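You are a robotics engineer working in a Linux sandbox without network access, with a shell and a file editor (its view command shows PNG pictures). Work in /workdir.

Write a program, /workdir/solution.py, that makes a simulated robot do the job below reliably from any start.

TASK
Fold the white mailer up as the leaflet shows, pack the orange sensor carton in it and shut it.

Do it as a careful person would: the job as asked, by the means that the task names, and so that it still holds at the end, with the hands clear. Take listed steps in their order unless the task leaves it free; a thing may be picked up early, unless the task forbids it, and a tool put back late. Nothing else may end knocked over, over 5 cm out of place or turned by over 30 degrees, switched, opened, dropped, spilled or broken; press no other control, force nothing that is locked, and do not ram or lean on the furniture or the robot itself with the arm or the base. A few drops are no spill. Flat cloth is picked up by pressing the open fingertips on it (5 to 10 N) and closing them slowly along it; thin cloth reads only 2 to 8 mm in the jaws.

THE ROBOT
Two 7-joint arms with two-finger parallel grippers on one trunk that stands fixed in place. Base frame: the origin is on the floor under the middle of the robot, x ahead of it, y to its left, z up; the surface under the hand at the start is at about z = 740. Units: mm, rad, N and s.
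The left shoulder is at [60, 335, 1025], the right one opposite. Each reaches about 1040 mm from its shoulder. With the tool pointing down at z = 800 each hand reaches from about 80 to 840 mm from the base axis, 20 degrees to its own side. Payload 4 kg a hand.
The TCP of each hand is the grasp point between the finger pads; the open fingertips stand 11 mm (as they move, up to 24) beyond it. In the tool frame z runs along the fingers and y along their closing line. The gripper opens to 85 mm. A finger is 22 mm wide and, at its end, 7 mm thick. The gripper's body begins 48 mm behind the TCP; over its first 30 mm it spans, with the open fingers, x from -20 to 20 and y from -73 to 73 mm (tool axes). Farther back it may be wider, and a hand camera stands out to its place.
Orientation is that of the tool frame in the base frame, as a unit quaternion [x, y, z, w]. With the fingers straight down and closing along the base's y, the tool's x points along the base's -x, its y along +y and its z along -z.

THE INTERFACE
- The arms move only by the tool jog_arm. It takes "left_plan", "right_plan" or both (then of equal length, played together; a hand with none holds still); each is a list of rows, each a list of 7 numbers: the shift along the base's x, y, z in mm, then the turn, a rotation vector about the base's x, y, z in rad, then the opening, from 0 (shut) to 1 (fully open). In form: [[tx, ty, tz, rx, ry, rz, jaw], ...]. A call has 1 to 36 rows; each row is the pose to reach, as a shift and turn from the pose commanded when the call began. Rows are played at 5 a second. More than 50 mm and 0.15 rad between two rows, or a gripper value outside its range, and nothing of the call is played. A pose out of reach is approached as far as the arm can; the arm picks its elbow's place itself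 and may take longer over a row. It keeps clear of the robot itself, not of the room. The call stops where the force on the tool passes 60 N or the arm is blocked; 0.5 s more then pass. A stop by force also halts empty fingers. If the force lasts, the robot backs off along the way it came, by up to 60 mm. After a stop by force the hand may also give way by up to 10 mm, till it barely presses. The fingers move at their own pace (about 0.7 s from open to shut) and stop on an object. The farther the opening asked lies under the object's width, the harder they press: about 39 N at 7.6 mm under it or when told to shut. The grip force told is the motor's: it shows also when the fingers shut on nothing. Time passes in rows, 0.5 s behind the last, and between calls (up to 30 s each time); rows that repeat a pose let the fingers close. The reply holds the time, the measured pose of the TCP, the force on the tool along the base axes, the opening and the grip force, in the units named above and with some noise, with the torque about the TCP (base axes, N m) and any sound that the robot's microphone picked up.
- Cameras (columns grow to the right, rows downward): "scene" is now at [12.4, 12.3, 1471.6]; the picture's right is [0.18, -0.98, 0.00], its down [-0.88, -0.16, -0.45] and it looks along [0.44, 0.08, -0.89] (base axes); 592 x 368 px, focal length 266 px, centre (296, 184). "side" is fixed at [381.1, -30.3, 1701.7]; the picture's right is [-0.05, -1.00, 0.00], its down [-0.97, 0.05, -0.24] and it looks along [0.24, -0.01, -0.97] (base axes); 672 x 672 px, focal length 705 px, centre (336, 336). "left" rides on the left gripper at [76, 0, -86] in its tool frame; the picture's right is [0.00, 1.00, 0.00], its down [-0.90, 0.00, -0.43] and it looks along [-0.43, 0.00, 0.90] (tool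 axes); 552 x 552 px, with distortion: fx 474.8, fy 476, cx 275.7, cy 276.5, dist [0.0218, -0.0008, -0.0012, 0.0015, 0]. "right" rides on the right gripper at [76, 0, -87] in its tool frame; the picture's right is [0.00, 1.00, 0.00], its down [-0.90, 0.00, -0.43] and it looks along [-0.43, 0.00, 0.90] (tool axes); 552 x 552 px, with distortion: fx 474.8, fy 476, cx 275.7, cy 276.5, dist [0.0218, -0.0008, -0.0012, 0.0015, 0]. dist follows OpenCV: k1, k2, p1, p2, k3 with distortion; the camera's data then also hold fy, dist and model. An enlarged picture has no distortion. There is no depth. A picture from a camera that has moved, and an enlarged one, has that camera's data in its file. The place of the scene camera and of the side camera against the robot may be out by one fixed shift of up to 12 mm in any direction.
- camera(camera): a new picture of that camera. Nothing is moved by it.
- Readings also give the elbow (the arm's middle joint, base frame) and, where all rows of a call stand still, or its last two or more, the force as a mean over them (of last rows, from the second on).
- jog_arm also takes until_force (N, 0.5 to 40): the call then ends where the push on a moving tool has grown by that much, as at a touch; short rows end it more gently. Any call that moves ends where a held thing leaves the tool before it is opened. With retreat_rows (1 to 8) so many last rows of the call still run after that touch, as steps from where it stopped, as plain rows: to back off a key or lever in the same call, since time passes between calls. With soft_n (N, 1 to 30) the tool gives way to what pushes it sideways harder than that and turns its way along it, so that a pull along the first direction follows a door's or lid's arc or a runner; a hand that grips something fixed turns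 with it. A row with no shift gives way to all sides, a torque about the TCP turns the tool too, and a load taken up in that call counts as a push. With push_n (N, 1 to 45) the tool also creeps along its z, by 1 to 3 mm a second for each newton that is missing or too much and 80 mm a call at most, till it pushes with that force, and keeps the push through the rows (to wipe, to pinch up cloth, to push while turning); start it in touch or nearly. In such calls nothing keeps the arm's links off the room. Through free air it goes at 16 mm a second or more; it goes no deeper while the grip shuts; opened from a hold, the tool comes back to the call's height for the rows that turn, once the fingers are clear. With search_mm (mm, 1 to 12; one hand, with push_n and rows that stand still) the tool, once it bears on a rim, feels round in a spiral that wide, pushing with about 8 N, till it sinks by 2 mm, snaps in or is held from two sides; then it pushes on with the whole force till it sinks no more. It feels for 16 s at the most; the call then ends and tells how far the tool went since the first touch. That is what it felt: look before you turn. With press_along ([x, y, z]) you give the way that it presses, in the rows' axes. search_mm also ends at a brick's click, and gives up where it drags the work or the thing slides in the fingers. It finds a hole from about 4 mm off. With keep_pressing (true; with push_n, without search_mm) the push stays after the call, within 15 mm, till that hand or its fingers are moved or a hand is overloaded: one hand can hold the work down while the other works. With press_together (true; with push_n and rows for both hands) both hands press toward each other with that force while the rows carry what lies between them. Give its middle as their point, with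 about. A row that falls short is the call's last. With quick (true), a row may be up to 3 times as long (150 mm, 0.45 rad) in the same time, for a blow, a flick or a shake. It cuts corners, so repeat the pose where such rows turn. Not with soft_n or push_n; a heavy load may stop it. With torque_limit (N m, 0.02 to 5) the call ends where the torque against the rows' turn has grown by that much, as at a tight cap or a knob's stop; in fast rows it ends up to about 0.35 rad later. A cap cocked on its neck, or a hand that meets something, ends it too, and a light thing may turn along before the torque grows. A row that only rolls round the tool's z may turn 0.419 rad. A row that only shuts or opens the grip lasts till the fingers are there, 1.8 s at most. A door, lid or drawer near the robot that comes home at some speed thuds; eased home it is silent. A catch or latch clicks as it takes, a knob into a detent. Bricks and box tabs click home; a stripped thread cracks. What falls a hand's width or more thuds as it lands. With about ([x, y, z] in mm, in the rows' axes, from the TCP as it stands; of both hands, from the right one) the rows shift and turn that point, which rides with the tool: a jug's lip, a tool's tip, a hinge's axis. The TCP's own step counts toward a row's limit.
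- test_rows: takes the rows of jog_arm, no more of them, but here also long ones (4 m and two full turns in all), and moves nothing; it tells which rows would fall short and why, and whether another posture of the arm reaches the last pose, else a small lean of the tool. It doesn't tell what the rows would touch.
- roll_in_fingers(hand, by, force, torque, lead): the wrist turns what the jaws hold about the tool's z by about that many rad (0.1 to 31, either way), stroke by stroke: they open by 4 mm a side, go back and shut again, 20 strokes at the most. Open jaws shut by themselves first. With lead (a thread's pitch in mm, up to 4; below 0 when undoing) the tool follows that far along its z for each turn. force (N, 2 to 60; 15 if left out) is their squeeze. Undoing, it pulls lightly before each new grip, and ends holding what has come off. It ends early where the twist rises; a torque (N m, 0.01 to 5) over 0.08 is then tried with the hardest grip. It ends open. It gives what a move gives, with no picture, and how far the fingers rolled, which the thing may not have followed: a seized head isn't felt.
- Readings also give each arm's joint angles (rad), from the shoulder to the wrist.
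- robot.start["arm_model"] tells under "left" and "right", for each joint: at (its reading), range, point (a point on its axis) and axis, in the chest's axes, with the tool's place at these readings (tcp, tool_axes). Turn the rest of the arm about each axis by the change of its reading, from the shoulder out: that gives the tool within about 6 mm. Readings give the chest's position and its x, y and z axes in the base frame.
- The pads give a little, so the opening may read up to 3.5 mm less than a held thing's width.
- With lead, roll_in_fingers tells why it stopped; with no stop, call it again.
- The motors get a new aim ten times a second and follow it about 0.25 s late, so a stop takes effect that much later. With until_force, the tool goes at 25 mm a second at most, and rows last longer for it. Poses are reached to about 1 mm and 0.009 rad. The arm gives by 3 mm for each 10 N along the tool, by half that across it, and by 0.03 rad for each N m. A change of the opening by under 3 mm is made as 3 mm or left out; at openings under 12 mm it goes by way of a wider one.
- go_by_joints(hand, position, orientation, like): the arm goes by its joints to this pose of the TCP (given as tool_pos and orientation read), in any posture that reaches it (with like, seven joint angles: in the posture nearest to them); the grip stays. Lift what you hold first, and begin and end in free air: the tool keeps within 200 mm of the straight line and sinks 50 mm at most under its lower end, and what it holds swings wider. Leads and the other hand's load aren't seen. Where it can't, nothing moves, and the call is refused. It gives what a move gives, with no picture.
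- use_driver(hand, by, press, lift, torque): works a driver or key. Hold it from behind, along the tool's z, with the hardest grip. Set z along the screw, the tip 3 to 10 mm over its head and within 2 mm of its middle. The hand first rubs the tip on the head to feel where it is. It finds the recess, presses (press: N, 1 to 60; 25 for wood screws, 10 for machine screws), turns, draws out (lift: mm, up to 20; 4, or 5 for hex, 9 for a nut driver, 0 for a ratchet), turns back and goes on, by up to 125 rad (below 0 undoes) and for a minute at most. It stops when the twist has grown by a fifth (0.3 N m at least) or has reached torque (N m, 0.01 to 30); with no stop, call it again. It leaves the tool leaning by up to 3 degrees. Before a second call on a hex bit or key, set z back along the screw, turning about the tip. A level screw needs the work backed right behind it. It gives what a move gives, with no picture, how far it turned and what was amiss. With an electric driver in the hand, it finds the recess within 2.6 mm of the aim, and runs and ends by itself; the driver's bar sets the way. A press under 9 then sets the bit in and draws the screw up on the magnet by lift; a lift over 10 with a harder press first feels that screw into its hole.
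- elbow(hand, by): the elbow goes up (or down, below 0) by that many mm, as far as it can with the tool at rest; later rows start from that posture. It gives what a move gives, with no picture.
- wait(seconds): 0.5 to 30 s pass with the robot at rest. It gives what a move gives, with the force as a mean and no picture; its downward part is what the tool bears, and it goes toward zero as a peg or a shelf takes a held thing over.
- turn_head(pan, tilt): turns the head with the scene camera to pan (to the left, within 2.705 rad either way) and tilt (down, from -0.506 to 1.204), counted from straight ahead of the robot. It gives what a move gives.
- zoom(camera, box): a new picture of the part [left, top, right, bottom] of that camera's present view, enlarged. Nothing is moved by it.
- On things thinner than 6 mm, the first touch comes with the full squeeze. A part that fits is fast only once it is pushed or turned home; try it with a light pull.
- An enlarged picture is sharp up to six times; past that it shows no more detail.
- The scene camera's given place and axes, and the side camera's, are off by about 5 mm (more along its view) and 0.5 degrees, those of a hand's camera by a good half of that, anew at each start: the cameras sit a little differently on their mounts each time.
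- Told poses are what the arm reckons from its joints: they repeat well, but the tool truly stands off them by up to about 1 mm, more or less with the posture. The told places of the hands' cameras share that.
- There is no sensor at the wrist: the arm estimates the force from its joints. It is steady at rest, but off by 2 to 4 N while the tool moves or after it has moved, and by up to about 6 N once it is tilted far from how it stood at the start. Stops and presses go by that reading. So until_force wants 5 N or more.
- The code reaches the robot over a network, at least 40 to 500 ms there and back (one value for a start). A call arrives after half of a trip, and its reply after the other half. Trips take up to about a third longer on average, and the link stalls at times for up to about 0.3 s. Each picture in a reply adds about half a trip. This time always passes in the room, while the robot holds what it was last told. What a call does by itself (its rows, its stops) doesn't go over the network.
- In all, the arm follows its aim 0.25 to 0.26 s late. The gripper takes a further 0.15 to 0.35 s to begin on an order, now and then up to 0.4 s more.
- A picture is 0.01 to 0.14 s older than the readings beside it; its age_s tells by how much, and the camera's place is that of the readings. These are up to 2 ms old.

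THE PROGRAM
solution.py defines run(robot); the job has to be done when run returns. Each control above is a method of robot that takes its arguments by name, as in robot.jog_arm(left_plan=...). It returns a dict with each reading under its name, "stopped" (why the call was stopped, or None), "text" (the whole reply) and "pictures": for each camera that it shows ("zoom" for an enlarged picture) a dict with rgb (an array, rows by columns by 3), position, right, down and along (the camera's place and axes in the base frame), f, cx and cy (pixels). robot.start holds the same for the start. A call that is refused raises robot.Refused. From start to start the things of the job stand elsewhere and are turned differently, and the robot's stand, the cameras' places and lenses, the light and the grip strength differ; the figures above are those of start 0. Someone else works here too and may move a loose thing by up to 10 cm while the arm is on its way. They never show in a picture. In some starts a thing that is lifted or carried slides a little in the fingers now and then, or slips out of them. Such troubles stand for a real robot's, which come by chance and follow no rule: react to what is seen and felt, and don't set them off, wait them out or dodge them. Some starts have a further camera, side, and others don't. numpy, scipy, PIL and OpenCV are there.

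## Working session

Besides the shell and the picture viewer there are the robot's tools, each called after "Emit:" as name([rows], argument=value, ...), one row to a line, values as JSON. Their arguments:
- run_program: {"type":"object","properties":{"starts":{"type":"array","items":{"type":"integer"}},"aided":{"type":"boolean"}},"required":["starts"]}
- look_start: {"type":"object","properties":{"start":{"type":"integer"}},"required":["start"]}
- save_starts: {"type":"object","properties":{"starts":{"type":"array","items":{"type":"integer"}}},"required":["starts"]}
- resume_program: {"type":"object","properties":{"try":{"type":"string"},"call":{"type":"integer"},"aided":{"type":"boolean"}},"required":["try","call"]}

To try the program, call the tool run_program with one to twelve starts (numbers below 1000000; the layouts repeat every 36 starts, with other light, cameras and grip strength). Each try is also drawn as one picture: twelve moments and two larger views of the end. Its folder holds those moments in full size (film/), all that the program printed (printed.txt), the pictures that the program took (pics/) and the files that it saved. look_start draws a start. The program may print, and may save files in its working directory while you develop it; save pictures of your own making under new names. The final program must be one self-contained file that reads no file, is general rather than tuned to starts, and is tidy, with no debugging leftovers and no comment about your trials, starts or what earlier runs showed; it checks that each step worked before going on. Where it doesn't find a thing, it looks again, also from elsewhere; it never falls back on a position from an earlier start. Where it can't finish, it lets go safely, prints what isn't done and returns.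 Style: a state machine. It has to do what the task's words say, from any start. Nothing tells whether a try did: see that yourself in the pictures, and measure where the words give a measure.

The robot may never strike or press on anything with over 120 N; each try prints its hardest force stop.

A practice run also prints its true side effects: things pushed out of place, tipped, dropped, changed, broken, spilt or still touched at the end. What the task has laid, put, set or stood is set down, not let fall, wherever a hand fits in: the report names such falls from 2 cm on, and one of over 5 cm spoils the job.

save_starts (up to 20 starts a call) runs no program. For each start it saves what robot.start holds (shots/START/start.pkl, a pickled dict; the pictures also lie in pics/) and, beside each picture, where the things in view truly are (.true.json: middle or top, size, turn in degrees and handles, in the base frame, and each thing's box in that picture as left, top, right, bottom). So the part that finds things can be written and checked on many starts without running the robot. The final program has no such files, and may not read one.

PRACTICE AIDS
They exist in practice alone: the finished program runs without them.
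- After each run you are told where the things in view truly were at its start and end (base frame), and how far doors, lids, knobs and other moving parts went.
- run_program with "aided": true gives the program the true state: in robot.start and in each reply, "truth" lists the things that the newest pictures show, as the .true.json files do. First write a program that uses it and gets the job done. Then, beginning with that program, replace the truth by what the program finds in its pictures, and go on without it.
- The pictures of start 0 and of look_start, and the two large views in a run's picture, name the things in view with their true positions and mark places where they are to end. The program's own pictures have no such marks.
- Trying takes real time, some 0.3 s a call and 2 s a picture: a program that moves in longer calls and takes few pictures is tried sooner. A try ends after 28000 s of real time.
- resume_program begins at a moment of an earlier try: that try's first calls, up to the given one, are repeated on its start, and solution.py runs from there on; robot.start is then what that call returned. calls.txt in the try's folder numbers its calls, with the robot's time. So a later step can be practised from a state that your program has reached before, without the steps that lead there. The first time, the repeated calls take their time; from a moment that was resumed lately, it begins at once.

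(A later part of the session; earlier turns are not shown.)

Emit:
run_program(starts=[4,14,20,24,25,33], aided=true)

```text
start 4: the program ran to its end; ended at 24 s after 15 calls; force stops 0; side effects: none; picture: runs/050_start4/film.png
truly, at the start (base frame, mm): white mailer middle [471.0, -152.0, 741.0], turned -173.0 degrees; orange sensor carton middle [677.0, 131.0, 754.0], turned -20.0 degrees; white mailer inside top [472.0, -156.0, 743.0], turned -173.0 degrees; white mailer tuck flap middle [498.0, -381.0, 741.0], turned to -0.0 degrees (shut 90.0, open 0.0); white mailer lid middle [489.0, -308.0, 741.0], turned to -0.0 degrees (shut 90.0, open 0.0); white mailer left lid wing middle [586.0, -297.0, 741.0], turned to 0.0 degrees (shut 90.0, open 0.0); white mailer left front ear middle [569.0, -63.0, 741.0], turned to -0.0 degrees (shut 90.0, open 0.0); blue plug middle [564.0, -490.0, 746.0], turned -90.0 degrees; white mailer right lid wing middle [393.0, -319.0, 741.0], turned to 0.0 degrees (shut 90.0, open 0.0); white mailer back wall middle [480.0, -231.0, 741.0], turned to -0.0 degrees (shut 90.0, open 0.0); white mailer front wall middle [462.0, -74.0, 741.0], turned to 0.0 degrees (shut 90.0, open 0.0); blue patch lead middle [462.0, -513.0, 742.0]; white mailer left back ear middle [587.0, -217.0, 741.0], turned to 0.0 degrees (shut 90.0, open 0.0); blue plug middle [588.0, -533.0, 746.0], turned -90.0 degrees; white mailer right back ear middle [374.0, -242.0, 741.0], turned to 0.0 degrees (shut 90.0, open 0.0); green plug middle [564.0, -576.0, 746.0], turned -90.0 degrees
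truly, at the end (base frame, mm): white mailer middle [471.0, -152.0, 741.0], turned -173.0 degrees; orange sensor carton middle [677.0, 131.0, 754.0], turned -20.0 degrees; white mailer inside top [472.0, -156.0, 743.0], turned -173.0 degrees; white mailer right lid wing middle [393.0, -319.0, 741.0], turned to 0.0 degrees (shut 90.0, open 0.0); white mailer right back ear middle [374.0, -242.0, 741.0], turned to 0.0 degrees (shut 90.0, open 0.0); white mailer tuck flap middle [498.0, -381.0, 741.0], turned to -0.0 degrees (shut 90.0, open 0.0); white mailer lid middle [489.0, -308.0, 741.0], turned to -0.0 degrees (shut 90.0, open 0.0); blue patch lead middle [462.0, -513.0, 742.0]; white mailer back wall middle [480.0, -231.0, 741.0], turned to -0.0 degrees (shut 90.0, open 0.0); white mailer right wall top middle [325.0, -169.0, 741.0], turned to -0.0 degrees (shut 90.0, open 0.0); white mailer right inner wall middle [295.0, -173.0, 741.0], turned to -0.0 degrees (shut 90.0, open 0.0); white mailer right outer wall middle [356.0, -166.0, 741.0], turned to -0.0 degrees (shut 90.0, open 0.0); blue plug middle [564.0, -490.0, 746.0], turned -90.0 degrees; white mailer left lid wing middle [586.0, -297.0, 741.0], turned to 0.0 degrees (shut 90.0, open 0.0); green patch lead middle [463.0, -599.0, 742.0]; white mailer right front ear middle [355.0, -88.0, 741.0], turned to -0.0 degrees (shut 90.0, open 0.0)
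truly, parts that move: white mailer tuck flap turns from 90 (shut) to 0 (open) degrees: -0 at the start, -0 to -0 on the way, -0 at the end; white mailer lid turns from 90 (shut) to 0 (open) degrees: -0 at the start, -0 to -0 on the way, -0 at the end; white mailer left lid wing turns from 90 (shut) to 0 (open) degrees: 0 at the start, 0 to 0 on the way, 0 at the end; white mailer left front ear turns from 90 (shut) to 0 (open) degrees: -0 at the start, -0 to -0 on the way, -0 at the end; white mailer right lid wing turns from 90 (shut) to 0 (open) degrees: 0 at the start, 0 to 0 on the way, 0 at the end; white mailer back wall turns from 90 (shut) to 0 (open) degrees: -0 at the start, -0 to -0 on the way, -0 at the end; white mailer front wall turns from 90 (shut) to 0 (open) degrees: 0 at the start, 0 to 0 on the way, 0 at the end; white mailer left back ear turns from 90 (shut) to 0 (open) degrees: 0 at the start, 0 to 0 on the way, 0 at the end
[] 11, 0.38, 0.02]
right_gripper_width: 34.5
right_grip_force: 0.3
right_joint angles: [0.456, -0.065, 0.571, 1.936, 0.035, 1.262, 0.106]
right_elbow: [42.0, -345.8, 1445.0]
chest position: [-0.0, -0.0, 1024.7]
chest axes: [[1.0, 0.0, 0.0], [0.0, 1.0, 0.0], [0.0, 0.0, 1.0]]
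head pan, tilt: [0.0, 1.021]
23.9

start 14: the program ran to its end; ended at 28 s after 15 calls; force stops 0; side effects: none; picture: runs/050_start14/film.png
truly, at the start (base frame, mm): white mailer middle [671.0, -85.0, 741.0], turned 142.0 degrees; orange sensor carton middle [450.0, 100.0, 754.0], turned 28.0 degrees; white mailer inside top [669.0, -88.0, 743.0], turned 142.0 degrees; white mailer tuck flap middle [530.0, -266.0, 741.0], turned to -0.0 degrees (shut 90.0, open 0.0); white mailer lid middle [575.0, -208.0, 741.0], turned to -0.0 degrees (shut 90.0, open 0.0); white mailer right lid wing middle [498.0, -149.0, 741.0], turned to 0.0 degrees (shut 90.0, open 0.0); white mailer right inner wall middle [532.0, 24.0, 741.0], turned to -0.0 degrees (shut 90.0, open 0.0); white mailer right wall top middle [556.0, 6.0, 741.0], turned to -0.0 degrees (shut 90.0, open 0.0); white mailer right front ear middle [634.0, 42.0, 741.0], turned to -0.0 degrees (shut 90.0, open 0.0); white mailer left lid wing middle [651.0, -268.0, 741.0], turned to 0.0 degrees (shut 90.0, open 0.0); white mailer back wall middle [623.0, -147.0, 741.0], turned to -0.0 degrees (shut 90.0, open 0.0); white mailer right back ear middle [539.0, -80.0, 741.0], turned to 0.0 degrees (shut 90.0, open 0.0); white mailer right outer wall middle [580.0, -13.0, 741.0], turned to -0.0 degrees (shut 90.0, open 0.0); white mailer left back ear middle [708.0, -212.0, 741.0], turned to 0.0 degrees (shut 90.0, open 0.0); mailer leaflet middle [841.0, 152.0, 873.0], turned -46.0 degrees; white mailer front wall middle [720.0, -23.0, 741.0], turned to 0.0 degrees (shut 90.0, open 0.0)
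truly, at the end (base frame, mm): white mailer middle [671.0, -85.0, 741.0], turned 142.0 degrees; orange sensor carton middle [450.0, 100.0, 754.0], turned 28.0 degrees; white mailer inside top [669.0, -88.0, 743.0], turned 142.0 degrees; white mailer tuck flap middle [530.0, -266.0, 741.0], turned to -0.0 degrees (shut 90.0, open 0.0); white mailer right lid wing middle [498.0, -149.0, 741.0], turned to 0.0 degrees (shut 90.0, open 0.0); white mailer lid middle [575.0, -208.0, 741.0], turned to -0.0 degrees (shut 90.0, open 0.0); white mailer left lid wing middle [651.0, -268.0, 741.0], turned to 0.0 degrees (shut 90.0, open 0.0)
truly, parts that move: white mailer tuck flap turns from 90 (shut) to 0 (open) degrees: -0 at the start, -0 to -0 on the way, -0 at the end; white mailer lid turns from 90 (shut) to 0 (open) degrees: -0 at the start, -0 to -0 on the way, -0 at the end; white mailer right lid wing turns from 90 (shut) to 0 (open) degrees: 0 at the start, 0 to 0 on the way, 0 at the end; white mailer right inner wall turns from 90 (shut) to 0 (open) degrees: -0 at the start, -0 to -0 on the way, -0 at the end; white mailer right wall top turns from 90 (shut) to 0 (open) degrees: -0 at the start, -0 to -0 on the way, -0 at the end; white mailer right front ear turns from 90 (shut) to 0 (open) degrees: -0 at the start, -0 to -0 on the way, -0 at the end; white mailer left lid wing turns from 90 (shut) to 0 (open) degrees: 0 at the start, 0 to 0 on the way, 0 at the end; white mailer back wall turns from 90 (shut) to 0 (open) degrees: -0 at the start, -0 to -0 on the way, -0 at the end
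[]  0.31, 0.06]
right_gripper_width: 34.3
right_grip_force: 0.0
right_joint angles: [-0.838, -0.03, -0.661, 1.902, -0.017, 1.262, 0.18]
right_elbow: [44.0, -322.1, 1444.9]
chest position: [-0.0, 0.1, 1024.7]
chest axes: [[1.0, 0.0, 0.0], [0.0, 1.0, 0.0], [0.0, 0.0, 1.0]]
head pan, tilt: [-0.002, 1.018]
27.0

start 20: the program ran to its end; ended at 26 s after 15 calls; force stops 0; side effects: none; picture: runs/050_start20/film.png
truly, at the start (base frame, mm): white mailer middle [480.0, -85.0, 741.0], turned 169.0 degrees; orange sensor carton middle [577.0, 75.0, 754.0], turned -162.0 degrees; white mailer inside top [480.0, -89.0, 743.0], turned 169.0 degrees; white mailer back wall middle [465.0, -162.0, 741.0], turned to -0.0 degrees (shut 90.0, open 0.0); white mailer lid middle [451.0, -238.0, 741.0], turned to -0.0 degrees (shut 90.0, open 0.0); white mailer right back ear middle [360.0, -141.0, 741.0], turned to 0.0 degrees (shut 90.0, open 0.0); white mailer right lid wing middle [356.0, -221.0, 741.0], turned to 0.0 degrees (shut 90.0, open 0.0); white mailer front wall middle [495.0, -7.0, 741.0], turned to 0.0 degrees (shut 90.0, open 0.0); white mailer right outer wall middle [366.0, -63.0, 741.0], turned to -0.0 degrees (shut 90.0, open 0.0); white mailer right front ear middle [390.0, 12.0, 741.0], turned to -0.0 degrees (shut 90.0, open 0.0); white mailer tuck flap middle [437.0, -311.0, 741.0], turned to -0.0 degrees (shut 90.0, open 0.0); white mailer left lid wing middle [546.0, -257.0, 741.0], turned to 0.0 degrees (shut 90.0, open 0.0); white mailer left back ear middle [571.0, -181.0, 741.0], turned to 0.0 degrees (shut 90.0, open 0.0); white mailer right wall top middle [336.0, -57.0, 741.0], turned to -0.0 degrees (shut 90.0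, open 0.0); white mailer left front ear middle [600.0, -29.0, 741.0], turned to -0.0 degrees (shut 90.0, open 0.0); white mailer right inner wall middle [307.0, -51.0, 741.0], turned to -0.0 degrees (shut 90.0, open 0.0)
truly, at the end (base frame, mm): white mailer middle [480.0, -85.0, 741.0], turned 169.0 degrees; orange sensor carton middle [577.0, 75.0, 754.0], turned -162.0 degrees; white mailer inside top [480.0, -89.0, 743.0], turned 169.0 degrees; white mailer tuck flap middle [437.0, -311.0, 741.0], turned to -0.0 degrees (shut 90.0, open 0.0); white mailer right lid wing middle [356.0, -221.0, 741.0], turned to 0.0 degrees (shut 90.0, open 0.0); white mailer lid middle [451.0, -238.0, 741.0], turned to -0.0 degrees (shut 90.0, open 0.0); blue patch lead middle [462.0, -513.0, 742.0]; white mailer right back ear middle [360.0, -141.0, 741.0], turned to 0.0 degrees (shut 90.0, open 0.0); white mailer left lid wing middle [546.0, -257.0, 741.0], turned to 0.0 degrees (shut 90.0, open 0.0); white mailer back wall middle [465.0, -162.0, 741.0], turned to -0.0 degrees (shut 90.0, open 0.0); blue plug middle [564.0, -490.0, 746.0], turned -90.0 degrees; green patch lead middle [463.0, -599.0, 742.0]; blue plug middle [588.0, -533.0, 746.0], turned -90.0 degrees; white mailer left back ear middle [571.0, -181.0, 741.0], turned to 0.0 degrees (shut 90.0, open 0.0); white mailer right outer wall middle [366.0, -63.0, 741.0], turned to -0.0 degrees (shut 90.0, open 0.0); white mailer right wall top middle [336.0, -57.0, 741.0], turned to -0.0 degrees (shut 90.0, open 0.0)
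truly, parts that move: white mailer back wall turns from 90 (shut) to 0 (open) degrees: -0 at the start, -0 to -0 on the way, -0 at the end; white mailer lid turns from 90 (shut) to 0 (open) degrees: -0 at the start, -0 to -0 on the way, -0 at the end; white mailer right back ear turns from 90 (shut) to 0 (open) degrees: 0 at the start, 0 to 0 on the way, 0 at the end; white mailer right lid wing turns from 90 (shut) to 0 (open) degrees: 0 at the start, 0 to 0 on the way, 0 at the end; white mailer front wall turns from 90 (shut) to 0 (open) degrees: 0 at the start, 0 to 0 on the way, 0 at the end; white mailer right outer wall turns from 90 (shut) to 0 (open) degrees: -0 at the start, -0 to -0 on the way, -0 at the end; white mailer right front ear turns from 90 (shut) to 0 (open) degrees: -0 at the start, -0 to -0 on the way, -0 at the end; white mailer tuck flap turns from 90 (shut) to 0 (open) degrees: -0 at the start, -0 to -0 on the way, -0 at the end
[] 1, 0.2, 0.04]
right_gripper_width: 34.4
right_grip_force: 0.0
right_joint angles: [-0.326, -0.033, -0.171, 1.913, -0.007, 1.265, 0.157]
right_elbow: [44.1, -330.1, 1445.1]
chest position: [-0.1, 0.1, 1024.8]
chest axes: [[1.0, 0.0, 0.0], [0.0, 1.0, 0.0], [0.0, 0.0, 1.0]]
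head pan, tilt: [0.0, 1.019]
25.8

start 24: the program ran to its end; ended at 29 s after 15 calls; force stops 0; side effects: none; picture: runs/050_start24/film.png
truly, at the start (base frame, mm): white mailer middle [539.0, 4.0, 741.0], turned 66.0 degrees; orange sensor carton middle [444.0, 228.0, 754.0], turned 163.0 degrees; white mailer inside top [535.0, 6.0, 743.0], turned 66.0 degrees; white mailer right lid wing middle [434.0, 156.0, 741.0], turned to 0.0 degrees (shut 90.0, open 0.0); white mailer right back ear middle [511.0, 134.0, 741.0], turned to 0.0 degrees (shut 90.0, open 0.0); white mailer right inner wall middle [610.0, 166.0, 741.0], turned to -0.0 degrees (shut 90.0, open 0.0); white mailer left inner wall middle [467.0, -158.0, 741.0], turned to -0.0 degrees (shut 90.0, open 0.0); white mailer right wall top middle [598.0, 139.0, 741.0], turned to -0.0 degrees (shut 90.0, open 0.0); white mailer left wall top middle [479.0, -130.0, 741.0], turned to -0.0 degrees (shut 90.0, open 0.0); white mailer right outer wall middle [585.0, 110.0, 741.0], turned to -0.0 degrees (shut 90.0, open 0.0); white mailer left outer wall middle [492.0, -102.0, 741.0], turned to -0.0 degrees (shut 90.0, open 0.0); white mailer left back ear middle [424.0, -63.0, 741.0], turned to 0.0 degrees (shut 90.0, open 0.0); white mailer lid middle [395.0, 67.0, 741.0], turned to -0.0 degrees (shut 90.0, open 0.0); white mailer left front ear middle [566.0, -125.0, 741.0], turned to -0.0 degrees (shut 90.0, open 0.0); white mailer back wall middle [466.0, 36.0, 741.0], turned to -0.0 degrees (shut 90.0, open 0.0); white mailer tuck flap middle [328.0, 97.0, 741.0], turned to -0.0 degrees (shut 90.0, open 0.0)
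truly, at the end (base frame, mm): white mailer middle [539.0, 4.0, 741.0], turned 66.0 degrees; orange sensor carton middle [444.0, 228.0, 754.0], turned 163.0 degrees; white mailer inside top [535.0, 6.0, 743.0], turned 66.0 degrees; white mailer right lid wing middle [434.0, 156.0, 741.0], turned to 0.0 degrees (shut 90.0, open 0.0); white mailer left inner wall middle [467.0, -158.0, 741.0], turned to -0.0 degrees (shut 90.0, open 0.0); white mailer tuck flap middle [328.0, 97.0, 741.0], turned to -0.0 degrees (shut 90.0, open 0.0); white mailer left wall top middle [479.0, -130.0, 741.0], turned to -0.0 degrees (shut 90.0, open 0.0); white mailer right back ear middle [511.0, 134.0, 741.0], turned to 0.0 degrees (shut 90.0, open 0.0); white mailer lid middle [395.0, 67.0, 741.0], turned to -0.0 degrees (shut 90.0, open 0.0); white mailer left outer wall middle [492.0, -102.0, 741.0], turned to -0.0 degrees (shut 90.0, open 0.0); white mailer left back ear middle [424.0, -63.0, 741.0], turned to 0.0 degrees (shut 90.0, open 0.0); white mailer left front ear middle [566.0, -125.0, 741.0], turned to -0.0 degrees (shut 90.0, open 0.0)
truly, parts that move: white mailer right lid wing turns from 90 (shut) to 0 (open) degrees: 0 at the start, 0 to 0 on the way, 0 at the end; white mailer right back ear turns from 90 (shut) to 0 (open) degrees: 0 at the start, 0 to 0 on the way, 0 at the end; white mailer right inner wall turns from 90 (shut) to 0 (open) degrees: -0 at the start, -0 to -0 on the way, -0 at the end; white mailer left inner wall turns from 90 (shut) to 0 (open) degrees: -0 at the start, -0 to -0 on the way, -0 at the end; white mailer right wall top turns from 90 (shut) to 0 (open) degrees: -0 at the start, -0 to -0 on the way, -0 at the end; white mailer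 left wall top turns from 90 (shut) to 0 (open) degrees: -0 at the start, -0 to -0 on the way, -0 at the end; white mailer right outer wall turns from 90 (shut) to 0 (open) degrees: -0 at the start, -0 to -0 on the way, -0 at the end; white mailer left outer wall turns from 90 (shut) to 0 (open) degrees: -0 at the start, -0 to -0 on the way, -0 at the end
[] 0.37, -0.17]
right_gripper_width: 34.3
right_grip_force: 0.0
right_joint angles: [-0.314, -0.037, -0.162, 1.916, -0.003, 1.258, 0.152]
right_elbow: [43.1, -330.1, 1445.1]
chest position: [0.1, 0.1, 1025.0]
chest axes: [[1.0, 0.0, 0.0], [0.0, 1.0, 0.0], [0.0, 0.0, 1.0]]
head pan, tilt: [0.002, 1.019]
28.7

start 25: the program ran to its end; ended at 31 s after 15 calls; force stops 0; side effects: none; picture: runs/050_start25/film.png
truly, at the start (base frame, mm): white mailer middle [635.0, -168.0, 741.0], turned -59.0 degrees; orange sensor carton middle [518.0, 163.0, 754.0], turned 124.0 degrees; white mailer inside top [638.0, -166.0, 743.0], turned -59.0 degrees; white mailer left inner wall middle [545.0, -15.0, 741.0], turned to -0.0 degrees (shut 90.0, open 0.0); white mailer left wall top middle [560.0, -41.0, 741.0], turned to -0.0 degrees (shut 90.0, open 0.0); white mailer front wall middle [567.0, -207.0, 741.0], turned to 0.0 degrees (shut 90.0, open 0.0); white mailer left outer wall middle [576.0, -68.0, 741.0], turned to -0.0 degrees (shut 90.0, open 0.0); white mailer left back ear middle [647.0, -36.0, 741.0], turned to 0.0 degrees (shut 90.0, open 0.0); white mailer right front ear middle [622.0, -299.0, 741.0], turned to -0.0 degrees (shut 90.0, open 0.0); white mailer left front ear middle [513.0, -114.0, 741.0], turned to -0.0 degrees (shut 90.0, open 0.0); white mailer left lid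 wing middle [721.0, -4.0, 741.0], turned to 0.0 degrees (shut 90.0, open 0.0); white mailer right outer wall middle [694.0, -267.0, 741.0], turned to -0.0 degrees (shut 90.0, open 0.0); white mailer right wall top middle [709.0, -294.0, 741.0], turned to -0.0 degrees (shut 90.0, open 0.0); white mailer right inner wall middle [725.0, -320.0, 741.0], turned to -0.0 degrees (shut 90.0, open 0.0); white mailer back wall middle [703.0, -127.0, 741.0], turned to -0.0 degrees (shut 90.0, open 0.0); white mailer lid middle [770.0, -88.0, 741.0], turned to -0.0 degrees (shut 90.0, open 0.0)
truly, at the end (base frame, mm): white mailer middle [635.0, -168.0, 741.0], turned -59.0 degrees; orange sensor carton middle [518.0, 163.0, 754.0], turned 124.0 degrees; white mailer inside top [638.0, -166.0, 743.0], turned -59.0 degrees; white mailer front wall middle [567.0, -207.0, 741.0], turned to 0.0 degrees (shut 90.0, open 0.0); white mailer right front ear middle [622.0, -299.0, 741.0], turned to -0.0 degrees (shut 90.0, open 0.0); white mailer left front ear middle [513.0, -114.0, 741.0], turned to -0.0 degrees (shut 90.0, open 0.0)
truly, parts that move: white mailer left inner wall turns from 90 (shut) to 0 (open) degrees: -0 at the start, -0 to -0 on the way, -0 at the end; white mailer left wall top turns from 90 (shut) to 0 (open) degrees: -0 at the start, -0 to -0 on the way, -0 at the end; white mailer front wall turns from 90 (shut) to 0 (open) degrees: 0 at the start, 0 to 0 on the way, 0 at the end; white mailer left outer wall turns from 90 (shut) to 0 (open) degrees: -0 at the start, -0 to -0 on the way, -0 at the end; white mailer left back ear turns from 90 (shut) to 0 (open) degrees: 0 at the start, 0 to 0 on the way, 0 at the end; white mailer right front ear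 turns from 90 (shut) to 0 (open) degrees: -0 at the start, -0 to -0 on the way, -0 at the end; white mailer left front ear turns from 90 (shut) to 0 (open) degrees: -0 at the start, -0 to -0 on the way, -0 at the end; white mailer left lid wing turns from 90 (shut) to 0 (open) degrees: 0 at the start, 0 to 0 on the way, 0 at the end
[]  0.11, -0.02]
right_gripper_width: 34.6
right_grip_force: 0.0
right_joint angles: [-1.075, -0.031, -0.883, 1.901, -0.026, 1.26, 0.202]
right_elbow: [44.8, -317.9, 1444.9]
chest position: [-0.2, -0.2, 1024.9]
chest axes: [[1.0, 0.0, 0.0], [0.0, 1.0, 0.0], [0.0, 0.0, 1.0]]
head pan, tilt: [0.0, 1.021]
30.1

start 33: the program ran to its end; ended at 23 s after 15 calls; force stops 0; side effects: none; picture: runs/050_start33/film.png
truly, at the start (base frame, mm): white mailer middle [359.0, -180.0, 742.0], turned -129.0 degrees; orange sensor carton middle [536.0, 152.0, 754.0], turned 41.0 degrees; white mailer inside top [362.0, -183.0, 743.0], turned -129.0 degrees; mailer leaflet middle [737.0, -35.0, 873.0], turned -98.0 degrees; white mailer left inner wall middle [470.0, -43.0, 742.0], turned to 0.0 degrees (shut 90.0, open 0.0); white mailer left wall top middle [451.0, -66.0, 742.0], turned to 0.0 degrees (shut 90.0, open 0.0); blue plug middle [488.0, -433.0, 746.0], turned -90.0 degrees; green plug middle [464.0, -476.0, 746.0], turned -90.0 degrees; blue plug middle [463.0, -391.0, 746.0], turned -89.0 degrees; green plug middle [488.0, -519.0, 746.0], turned -90.0 degrees; white mailer left outer wall middle [432.0, -90.0, 742.0], turned to -0.0 degrees (shut 90.0, open 0.0); white mailer left front ear middle [366.0, -48.0, 742.0], turned to 0.0 degrees (shut 90.0, open 0.0); white mailer tuck flap middle [537.0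, -326.0, 742.0], turned to 0.0 degrees (shut 90.0, open 0.0); yellow plug middle [464.0, -562.0, 746.0], turned -90.0 degrees; white mailer right lid wing middle [419.0, -355.0, 742.0], turned to -0.1 degrees (shut 90.0, open 0.0); white mailer left back ear middle [487.0, -146.0, 742.0], turned to -0.0 degrees (shut 90.0, open 0.0)
truly, at the end (base frame, mm): white mailer middle [359.0, -180.0, 742.0], turned -129.0 degrees; orange sensor carton middle [536.0, 152.0, 754.0], turned 41.0 degrees; white mailer inside top [362.0, -183.0, 743.0], turned -129.0 degrees; blue patch lead middle [362.0, -414.0, 742.0]; white mailer right back ear middle [351.0, -313.0, 742.0], turned to -0.0 degrees (shut 90.0, open 0.0); white mailer right lid wing middle [419.0, -355.0, 742.0], turned to -0.1 degrees (shut 90.0, open 0.0); white mailer right wall top middle [266.0, -294.0, 742.0], turned to 0.0 degrees (shut 90.0, open 0.0); white mailer right inner wall middle [247.0, -318.0, 742.0], turned to 0.0 degrees (shut 90.0, open 0.0); white mailer right outer wall middle [286.0, -270.0, 742.0], turned to -0.0 degrees (shut 90.0, open 0.0); blue plug middle [463.0, -391.0, 746.0], turned -89.0 degrees; green patch lead middle [363.0, -499.0, 742.0]; blue plug middle [488.0, -433.0, 746.0], turned -90.0 degrees; green plug middle [464.0, -476.0, 746.0], turned -90.0 degrees; white mailer back wall middle [420.0, -230.0, 742.0], turned to 0.0 degrees (shut 90.0, open 0.0); white mailer lid middle [480.0, -279.0, 742.0], turned to -0.1 degrees (shut 90.0, open 0.0); white mailer right front ear middle [231.0, -215.0, 742.0], turned to -0.0 degrees (shut 90.0, open 0.0)
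truly, parts that move: white mailer left inner wall turns from 90 (shut) to 0 (open) degrees: 0 at the start, 0 to 0 on the way, 0 at the end; white mailer left wall top turns from 90 (shut) to 0 (open) degrees: 0 at the start, 0 to 0 on the way, 0 at the end; white mailer left outer wall turns from 90 (shut) to 0 (open) degrees: -0 at the start, -0 to -0 on the way, -0 at the end; white mailer left front ear turns from 90 (shut) to 0 (open) degrees: 0 at the start, 0 to 0 on the way, 0 at the end; white mailer tuck flap turns from 90 (shut) to 0 (open) degrees: 0 at the start, 0 to 0 on the way, 0 at the end; white mailer right lid wing turns from 90 (shut) to 0 (open) degrees: -0.1 at the start, -0.1 to -0.1 on the way, -0.1 at the end; white mailer left back ear turns from 90 (shut) to 0 (open) degrees: -0 at the start, -0 to -0 on the way, -0 at the end; white mailer right back ear turns from 90 (shut) to 0 (open) degrees: -0 at the start, -0 to -0 on the way, -0 at the end
[] , 0.07, 0.06]
right_gripper_width: 34.6
right_grip_force: 0.1
right_joint angles: [0.581, -0.077, 0.684, 1.941, 0.052, 1.258, 0.087]
right_elbow: [40.0, -351.1, 1445.1]
chest position: [-0.0, -0.1, 1024.7]
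chest axes: [[1.0, 0.0, 0.0], [0.0, 1.0, 0.0], [0.0, 0.0, 1.0]]
head pan, tilt: [0.002, 1.018]
23.1
```

```bash
cd /workdir; ls -d runs/05*; ls runs/050*; ls -la --time-style=full-iso runs/05*/survey.pkl runs/05*/*/survey.pkl 2>/dev/null
```

```text
runs/050_start14
runs/050_start20
runs/050_start24
runs/050_start25
runs/050_start33
runs/050_start4
runs/050_start14:
calls.txt
film
film.png
pics
printed.txt
solution.py
survey.pkl

runs/050_start20:
calls.txt
film
film.png
pics
printed.txt
solution.py
survey.pkl

runs/050_start24:
calls.txt
film
film.png
pics
printed.txt
solution.py
survey.pkl

runs/050_start25:
calls.txt
film
film.png
pics
printed.txt
solution.py
survey.pkl

runs/050_start33:
calls.txt
film
film.png
pics
printed.txt
solution.py
survey.pkl

runs/050_start4:
calls.txt
film
film.png
pics
printed.txt
solution.py
survey.pkl
-rw-r--r-- 1 agent agent 6038399 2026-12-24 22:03:46.242898732 +0000 runs/050_start14/survey.pkl
-rw-r--r-- 1 agent agent 6045886 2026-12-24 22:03:41.928535271 +0000 runs/050_start20/survey.pkl
-rw-r--r-- 1 agent agent 6043121 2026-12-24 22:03:48.070946949 +0000 runs/050_start24/survey.pkl
-rw-r--r-- 1 agent agent 6037429 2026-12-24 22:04:07.412536346 +0000 runs/050_start25/survey.pkl
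-rw-r--r-- 1 agent agent 6045870 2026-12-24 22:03:44.966645059 +0000 runs/050_start33/survey.pkl
-rw-r--r-- 1 agent agent 6046838 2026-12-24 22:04:03.024788595 +0000 runs/050_start4/survey.pkl
```

```bash
cd /workdir; ls; ls runs | tail -20; mkdir -p data; for s in 4 14 20 24 25 33; do cp runs/050_start$s/survey.pkl data/survey_$s.pkl; done; ls -la data; wc -l dev/*.py
```

```text
__pycache__
data
dev
dry.py
geo.py
lay.py
lay2.py
mont.py
pics
rect.py
runs
shots
solution.py
start0
summ.py
t1.py
t2.py
t3.py
t4.py
t5.py
036_start0
037_start0
038_start0
039_start0
040_start0
041_start0
042_start0
043_start0
044_start0
045_start0
046_start0
047_start0
048_start0
049_start0
050_start14
050_start20
050_start24
050_start25
050_start33
050_start4
total 35432
drwxr-xr-x 2 agent agent    4096 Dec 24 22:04 .
drwxr-xr-x 9 agent agent    4096 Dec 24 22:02 ..
-rw-r--r-- 1 agent agent 6038399 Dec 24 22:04 survey_14.pkl
-rw-r--r-- 1 agent agent 6045886 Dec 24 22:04 survey_20.pkl
-rw-r--r-- 1 agent agent 6043121 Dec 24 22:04 survey_24.pkl
-rw-r--r-- 1 agent agent 6037429 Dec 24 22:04 survey_25.pkl
-rw-r--r-- 1 agent agent 6045870 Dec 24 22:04 survey_33.pkl
-rw-r--r-- 1 agent agent 6046838 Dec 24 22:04 survey_4.pkl
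   55 dev/coll.py
   20 dev/e1.py
   14 dev/e2.py
   12 dev/e3.py
    3 dev/e4.py
   21 dev/e5.py
   37 dev/fake.py
   43 dev/kin.py
   98 dev/lib.py
   27 dev/model.py
  217 dev/ops.py
  217 dev/ops_049.py
  764 total
```

```bash
cd /workdir; cat dev/lib.py; cat dev/model.py
```

```text
import numpy as np, cv2, re
from scipy.spatial.transform import Rotation as Rot
from numpy import radians as rad, degrees as deg
A=lambda *a: np.array(a,float)
def unit(v): v=np.asarray(v,float); return v/np.linalg.norm(v)
def rv(v): return Rot.from_rotvec(v).as_matrix()
def Rz(a): return rv([0,0,a])
def logR(R): return Rot.from_matrix(R).as_rotvec()
def tip_len(w): return 11+np.sqrt(57.5**2-(37-(85.3-w)/2)**2)-44
def frame(z,x):
    z=unit(z); x=np.asarray(x,float); x=unit(x-z*(x@z)); return np.stack([x,np.cross(z,x),z],1)
class Bot:
    def __init__(s,robot):
        s.r=robot; s.last=robot.start; s.cmd={}; s.jaw={}; s.T={}; s.cams={}
        for h in('left','right'):
            s.cmd[h]=s.meas(h); s.jaw[h]=min(1,s.last[h+'_gripper_width']/85.3)
        s.take(robot.start)
    def take(s,r):
        if 'left_tool_pos' in r: s.last=r
        s.cams.update({c:k for c,k in r.get('pictures',{}).items() if c in('scene','side')})
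        t=r.get('truth')
        if t:
            if isinstance(t,dict): t=t.get('things',[])
            s.fresh=[x['name'].replace('white mailer ','') for x in t]
            for x in t: s.T[x['name'].replace('white mailer ','')]=x
        return r
    def meas(s,h): return np.array(s.last[h+'_tool_pos'],float),Rot.from_quat(s.last[h+'_orientation']).as_matrix()
    def force(s,h): return np.array(s.last[h+'_ft_force'])
    def path(s,h,way,step,turn):
        p,R=s.cmd[h]; j=s.jaw[h]; segs=[]
        for w in way:
            if w is None: w=(p,R,j)
            q,Q,k=w; k=j if k is None else k
            n=max(1,int(np.ceil(max(np.linalg.norm(q-p)/step,np.linalg.norm(logR(Q@R.T))/turn)-1e-6)))
            segs.append((p,R,j,q,Q,k,n)); p,R,j=q,Q,k
        return segs
    def go(s,left=None,right=None,step=30,turn=0.12,**kw):
        W={h:w for h,w in(('left',left),('right',right)) if w}
        m=max(len(w) for w in W.values())
        S={h:s.path(h,list(w)+[None]*(m-len(w)),step,turn) for h,w in W.items()}
        rows={h:[] for h in W}
        for i in range(m):
            n=max(S[h][i][6] for h in W)
            for h in W:
                p,R,j,q,Q,k,_=S[h][i]; d=logR(Q@R.T)
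                for t in np.arange(1,n+1)/n: rows[h].append((p+(q-p)*t,rv(d*t)@R,k))
        N=len(next(iter(rows.values()))); i=0
        while i<N:
            e=min(N,i+36)
            for h in W:
                for k in range(i,e):
                    if np.linalg.norm(logR(rows[h][k][1]@s.cmd[h][1].T))>2.9: e=k; break
            plan={h+'_plan':[[*map(float,p-s.cmd[h][0]),*map(float,logR(R@s.cmd[h][1].T)),float(k)] for p,R,k in rows[h][i:e]] for h in W}
            r=s.take(s.r.jog_arm(**plan,**kw))
            if r['stopped']:
                m=re.search(r'row (\d+)',r['stopped']); k=min(e-1,i+int(m.group(1))-1) if m else e-1
                for h in W:
                    a,Ra=s.cmd[h] if k==i else rows[h][k-1][:2]; c,Rc=rows[h][k][:2]; p,R=s.meas(h)
                    t=np.clip((p-a)@(c-a)/max((c-a)@(c-a),1e-6),-3,1)
                    s.cmd[h]=(a+(c-a)*t,rv(logR(Rc@Ra.T)*max(t,0))@Ra); s.jaw[h]=rows[h][k][2]
                if 'held thing left' in r['stopped']: print('  (left the tool)',k,N); i=k; continue
                print('  STOP',r['stopped'][:90]); return r
            for h in W: s.cmd[h]=rows[h][e-1][:2]; s.jaw[h]=rows[h][e-1][2]
            if 'push_n' in kw or 'soft_n' in kw:
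                for h in W: s.cmd[h]=s.meas(h)
            extra=[l for l in r['text'].split('\n') if l and not l.startswith(('stops so','clock','left_','right_','chest','head','left joints','right joints'))]
            if extra: print('  NOTE',extra)
            if any('out of reach' in l or 'short by' in l for l in extra): raise RuntimeError('short')
            i=e
        return r
    def err(s,h):
        p,R=s.meas(h); return np.round(p-s.cmd[h][0],1),np.round(deg(logR(R@s.cmd[h][1].T)),1)
    def pic(s,c): return s.take(s.r.camera(camera=c))['pictures'][c]
    def look(s,c,P,half):
        """zoom on the point P"""
        k=s.cams.get(c)
        if k is None: k=s.pic(c)
        u,v=proj(k,np.asarray(P,float)); d=(P-k['position'])@np.array(k['along']); r=half*k['f']/d
        H,W=k['rgb'].shape[:2]; ry=r*H/W
        return s.take(s.r.zoom(camera=c,box=[int(max(0,u-r)),int(max(0,v-ry)),int(min(W,u+r)),int(min(H,v+ry))]))['pictures']['zoom']
    def angles(s):
        sh=lambda n:''.join(w[0] for w in n.split()) if n!='lid' else 'lid'
        return ' '.join(f"{sh(n)}={s.T[n]['now']:.0f}" for n in sorted(s.fresh) if 'now' in s.T[n] and abs(s.T[n]['now'])>1.5 and not('ear' in n and abs(s.T[n]['now']-90)<1.5))+" @%.0f,%.0f,%.0f %.0f t%.0f"%(*s.T['white mailer']['centre'],s.T['white mailer']['yaw'],s.T['white mailer']['tilt'])
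def proj(c,P):
    d=P-np.array(c['position']); z=d@np.array(c['along'])
    x=d@np.array(c['right'])/z; y=d@np.array(c['down'])/z
    if 'dist' in c:
        k1,k2,p1,p2,k3=c['dist']; r2=x*x+y*y; f=1+k1*r2+k2*r2*r2+k3*r2**3
        x,y=x*f+2*p1*x*y+p2*(r2+2*x*x), y*f+p1*(r2+2*y*y)+2*p2*x*y
    return x*c['f']+c['cx'], y*c.get('fy',c['f'])+c['cy']
class Frame:
    def __init__(s,x,y,yaw,z=740.): s.o=A(x,y,z); s.yaw=yaw; s.R=Rz(yaw)
    def p(s,*a): return s.o+s.R@np.array(a if len(a)>1 else a[0],float)
    def inv(s,P): return s.R.T@(np.asarray(P)-s.o)
    def tool(s,tip,z,x,w=0,off=(0,0)):
        """pose with the finger-end point (off: tool x,y) at tip"""
        R=s.R@frame(z,x); return s.p(tip)-R@A(off[0],off[1],tip_len(w)),R,w/85.3
np.set_printoptions(precision=1,suppress=True,linewidth=150)
def arc(c,r,a0,a1,n=6): return [(c[0]+r*np.cos(a),c[1]+r*np.sin(a)) for a in rad(np.linspace(a0,a1,n))]
def build():
    P={}
    def add(n,parent,at,axis,outline): P[n]=(parent,A(*at,1.5),A(*axis,0),np.array(outline,float))
    rect=lambda x0,x1,y0,y1:[(x0,y0),(x1,y0),(x1,y1),(x0,y1)]
    add('base',None,(0,0),(1,0),rect(-88.3,88.3,-51.5,51.5))
    add('fw','base',(0,-51.5),(-1,0),[(85.8,-51.5),(-85.8,-51.5),(-85.8,-106.7)]+arc((0,-106.7),11,180,0)+[(85.8,-106.7)])
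    add('bw','base',(0,51.5),(1,0),rect(-85.8,85.8,51.5,106.5))
    add('lid','bw',(0,106.5),(1,0),rect(-77.7,77.7,106.5,206.1))
    add('tf','lid',(0,206.1),(1,0),[(-72.3,206.1),(72.3,206.1)]+arc((50.3,233),22,0,90)+arc((-50.3,233),22,90,180))
    for s,c in((-1,'l'),(1,'r')):
        m=lambda o,w=1:[(s*x,w*y) for x,y in o][::s*w]
        ear=[(85.8,54.7),(129.5,54.7),(132.6,58),(132.6,88.7),(108,103),(85.8,104.7)]
        add(c+'fe','fw',(s*85,0),(0,-s),m(ear,-1)); add(c+'be','bw',(s*85,0),(0,-s),m(ear))
        add(c+'ow','base',(s*88.3,0),(0,-s),m(rect(88.3,143.2,-53,53)))
        add(c+'wt',c+'ow',(s*143.2,0),(0,-s),m(rect(143.2,150.1,-50,50)))
        add(c+'iw',c+'wt',(s*150.1,0),(0,-s),m([(150.1,-49),(203.8,-46),(203.8,-9),(206.8,-8),(206.8,8),(203.8,9),(203.8,46),(150.1,49)]))
        add(c+'lw','lid',(s*77,0),(0,-s),m([(78,109.5),(85,110.5),(100,120),(112,135),(123.3,151.5),(123.3,183.5),(77.7,199.5)]))
    return P
PANELS=build()
def placed(ang):
    """panel -> (R,t) that take flat coordinates to the mailer's frame"""
    T={}
    for n,(parent,at,axis,_) in PANELS.items():
        R,t=T[parent] if parent else (np.eye(3),np.zeros(3)); Q=rv(axis*rad(ang.get(n,0)))
        T[n]=(R@Q,t+R@(at-Q@at))
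    return T
```

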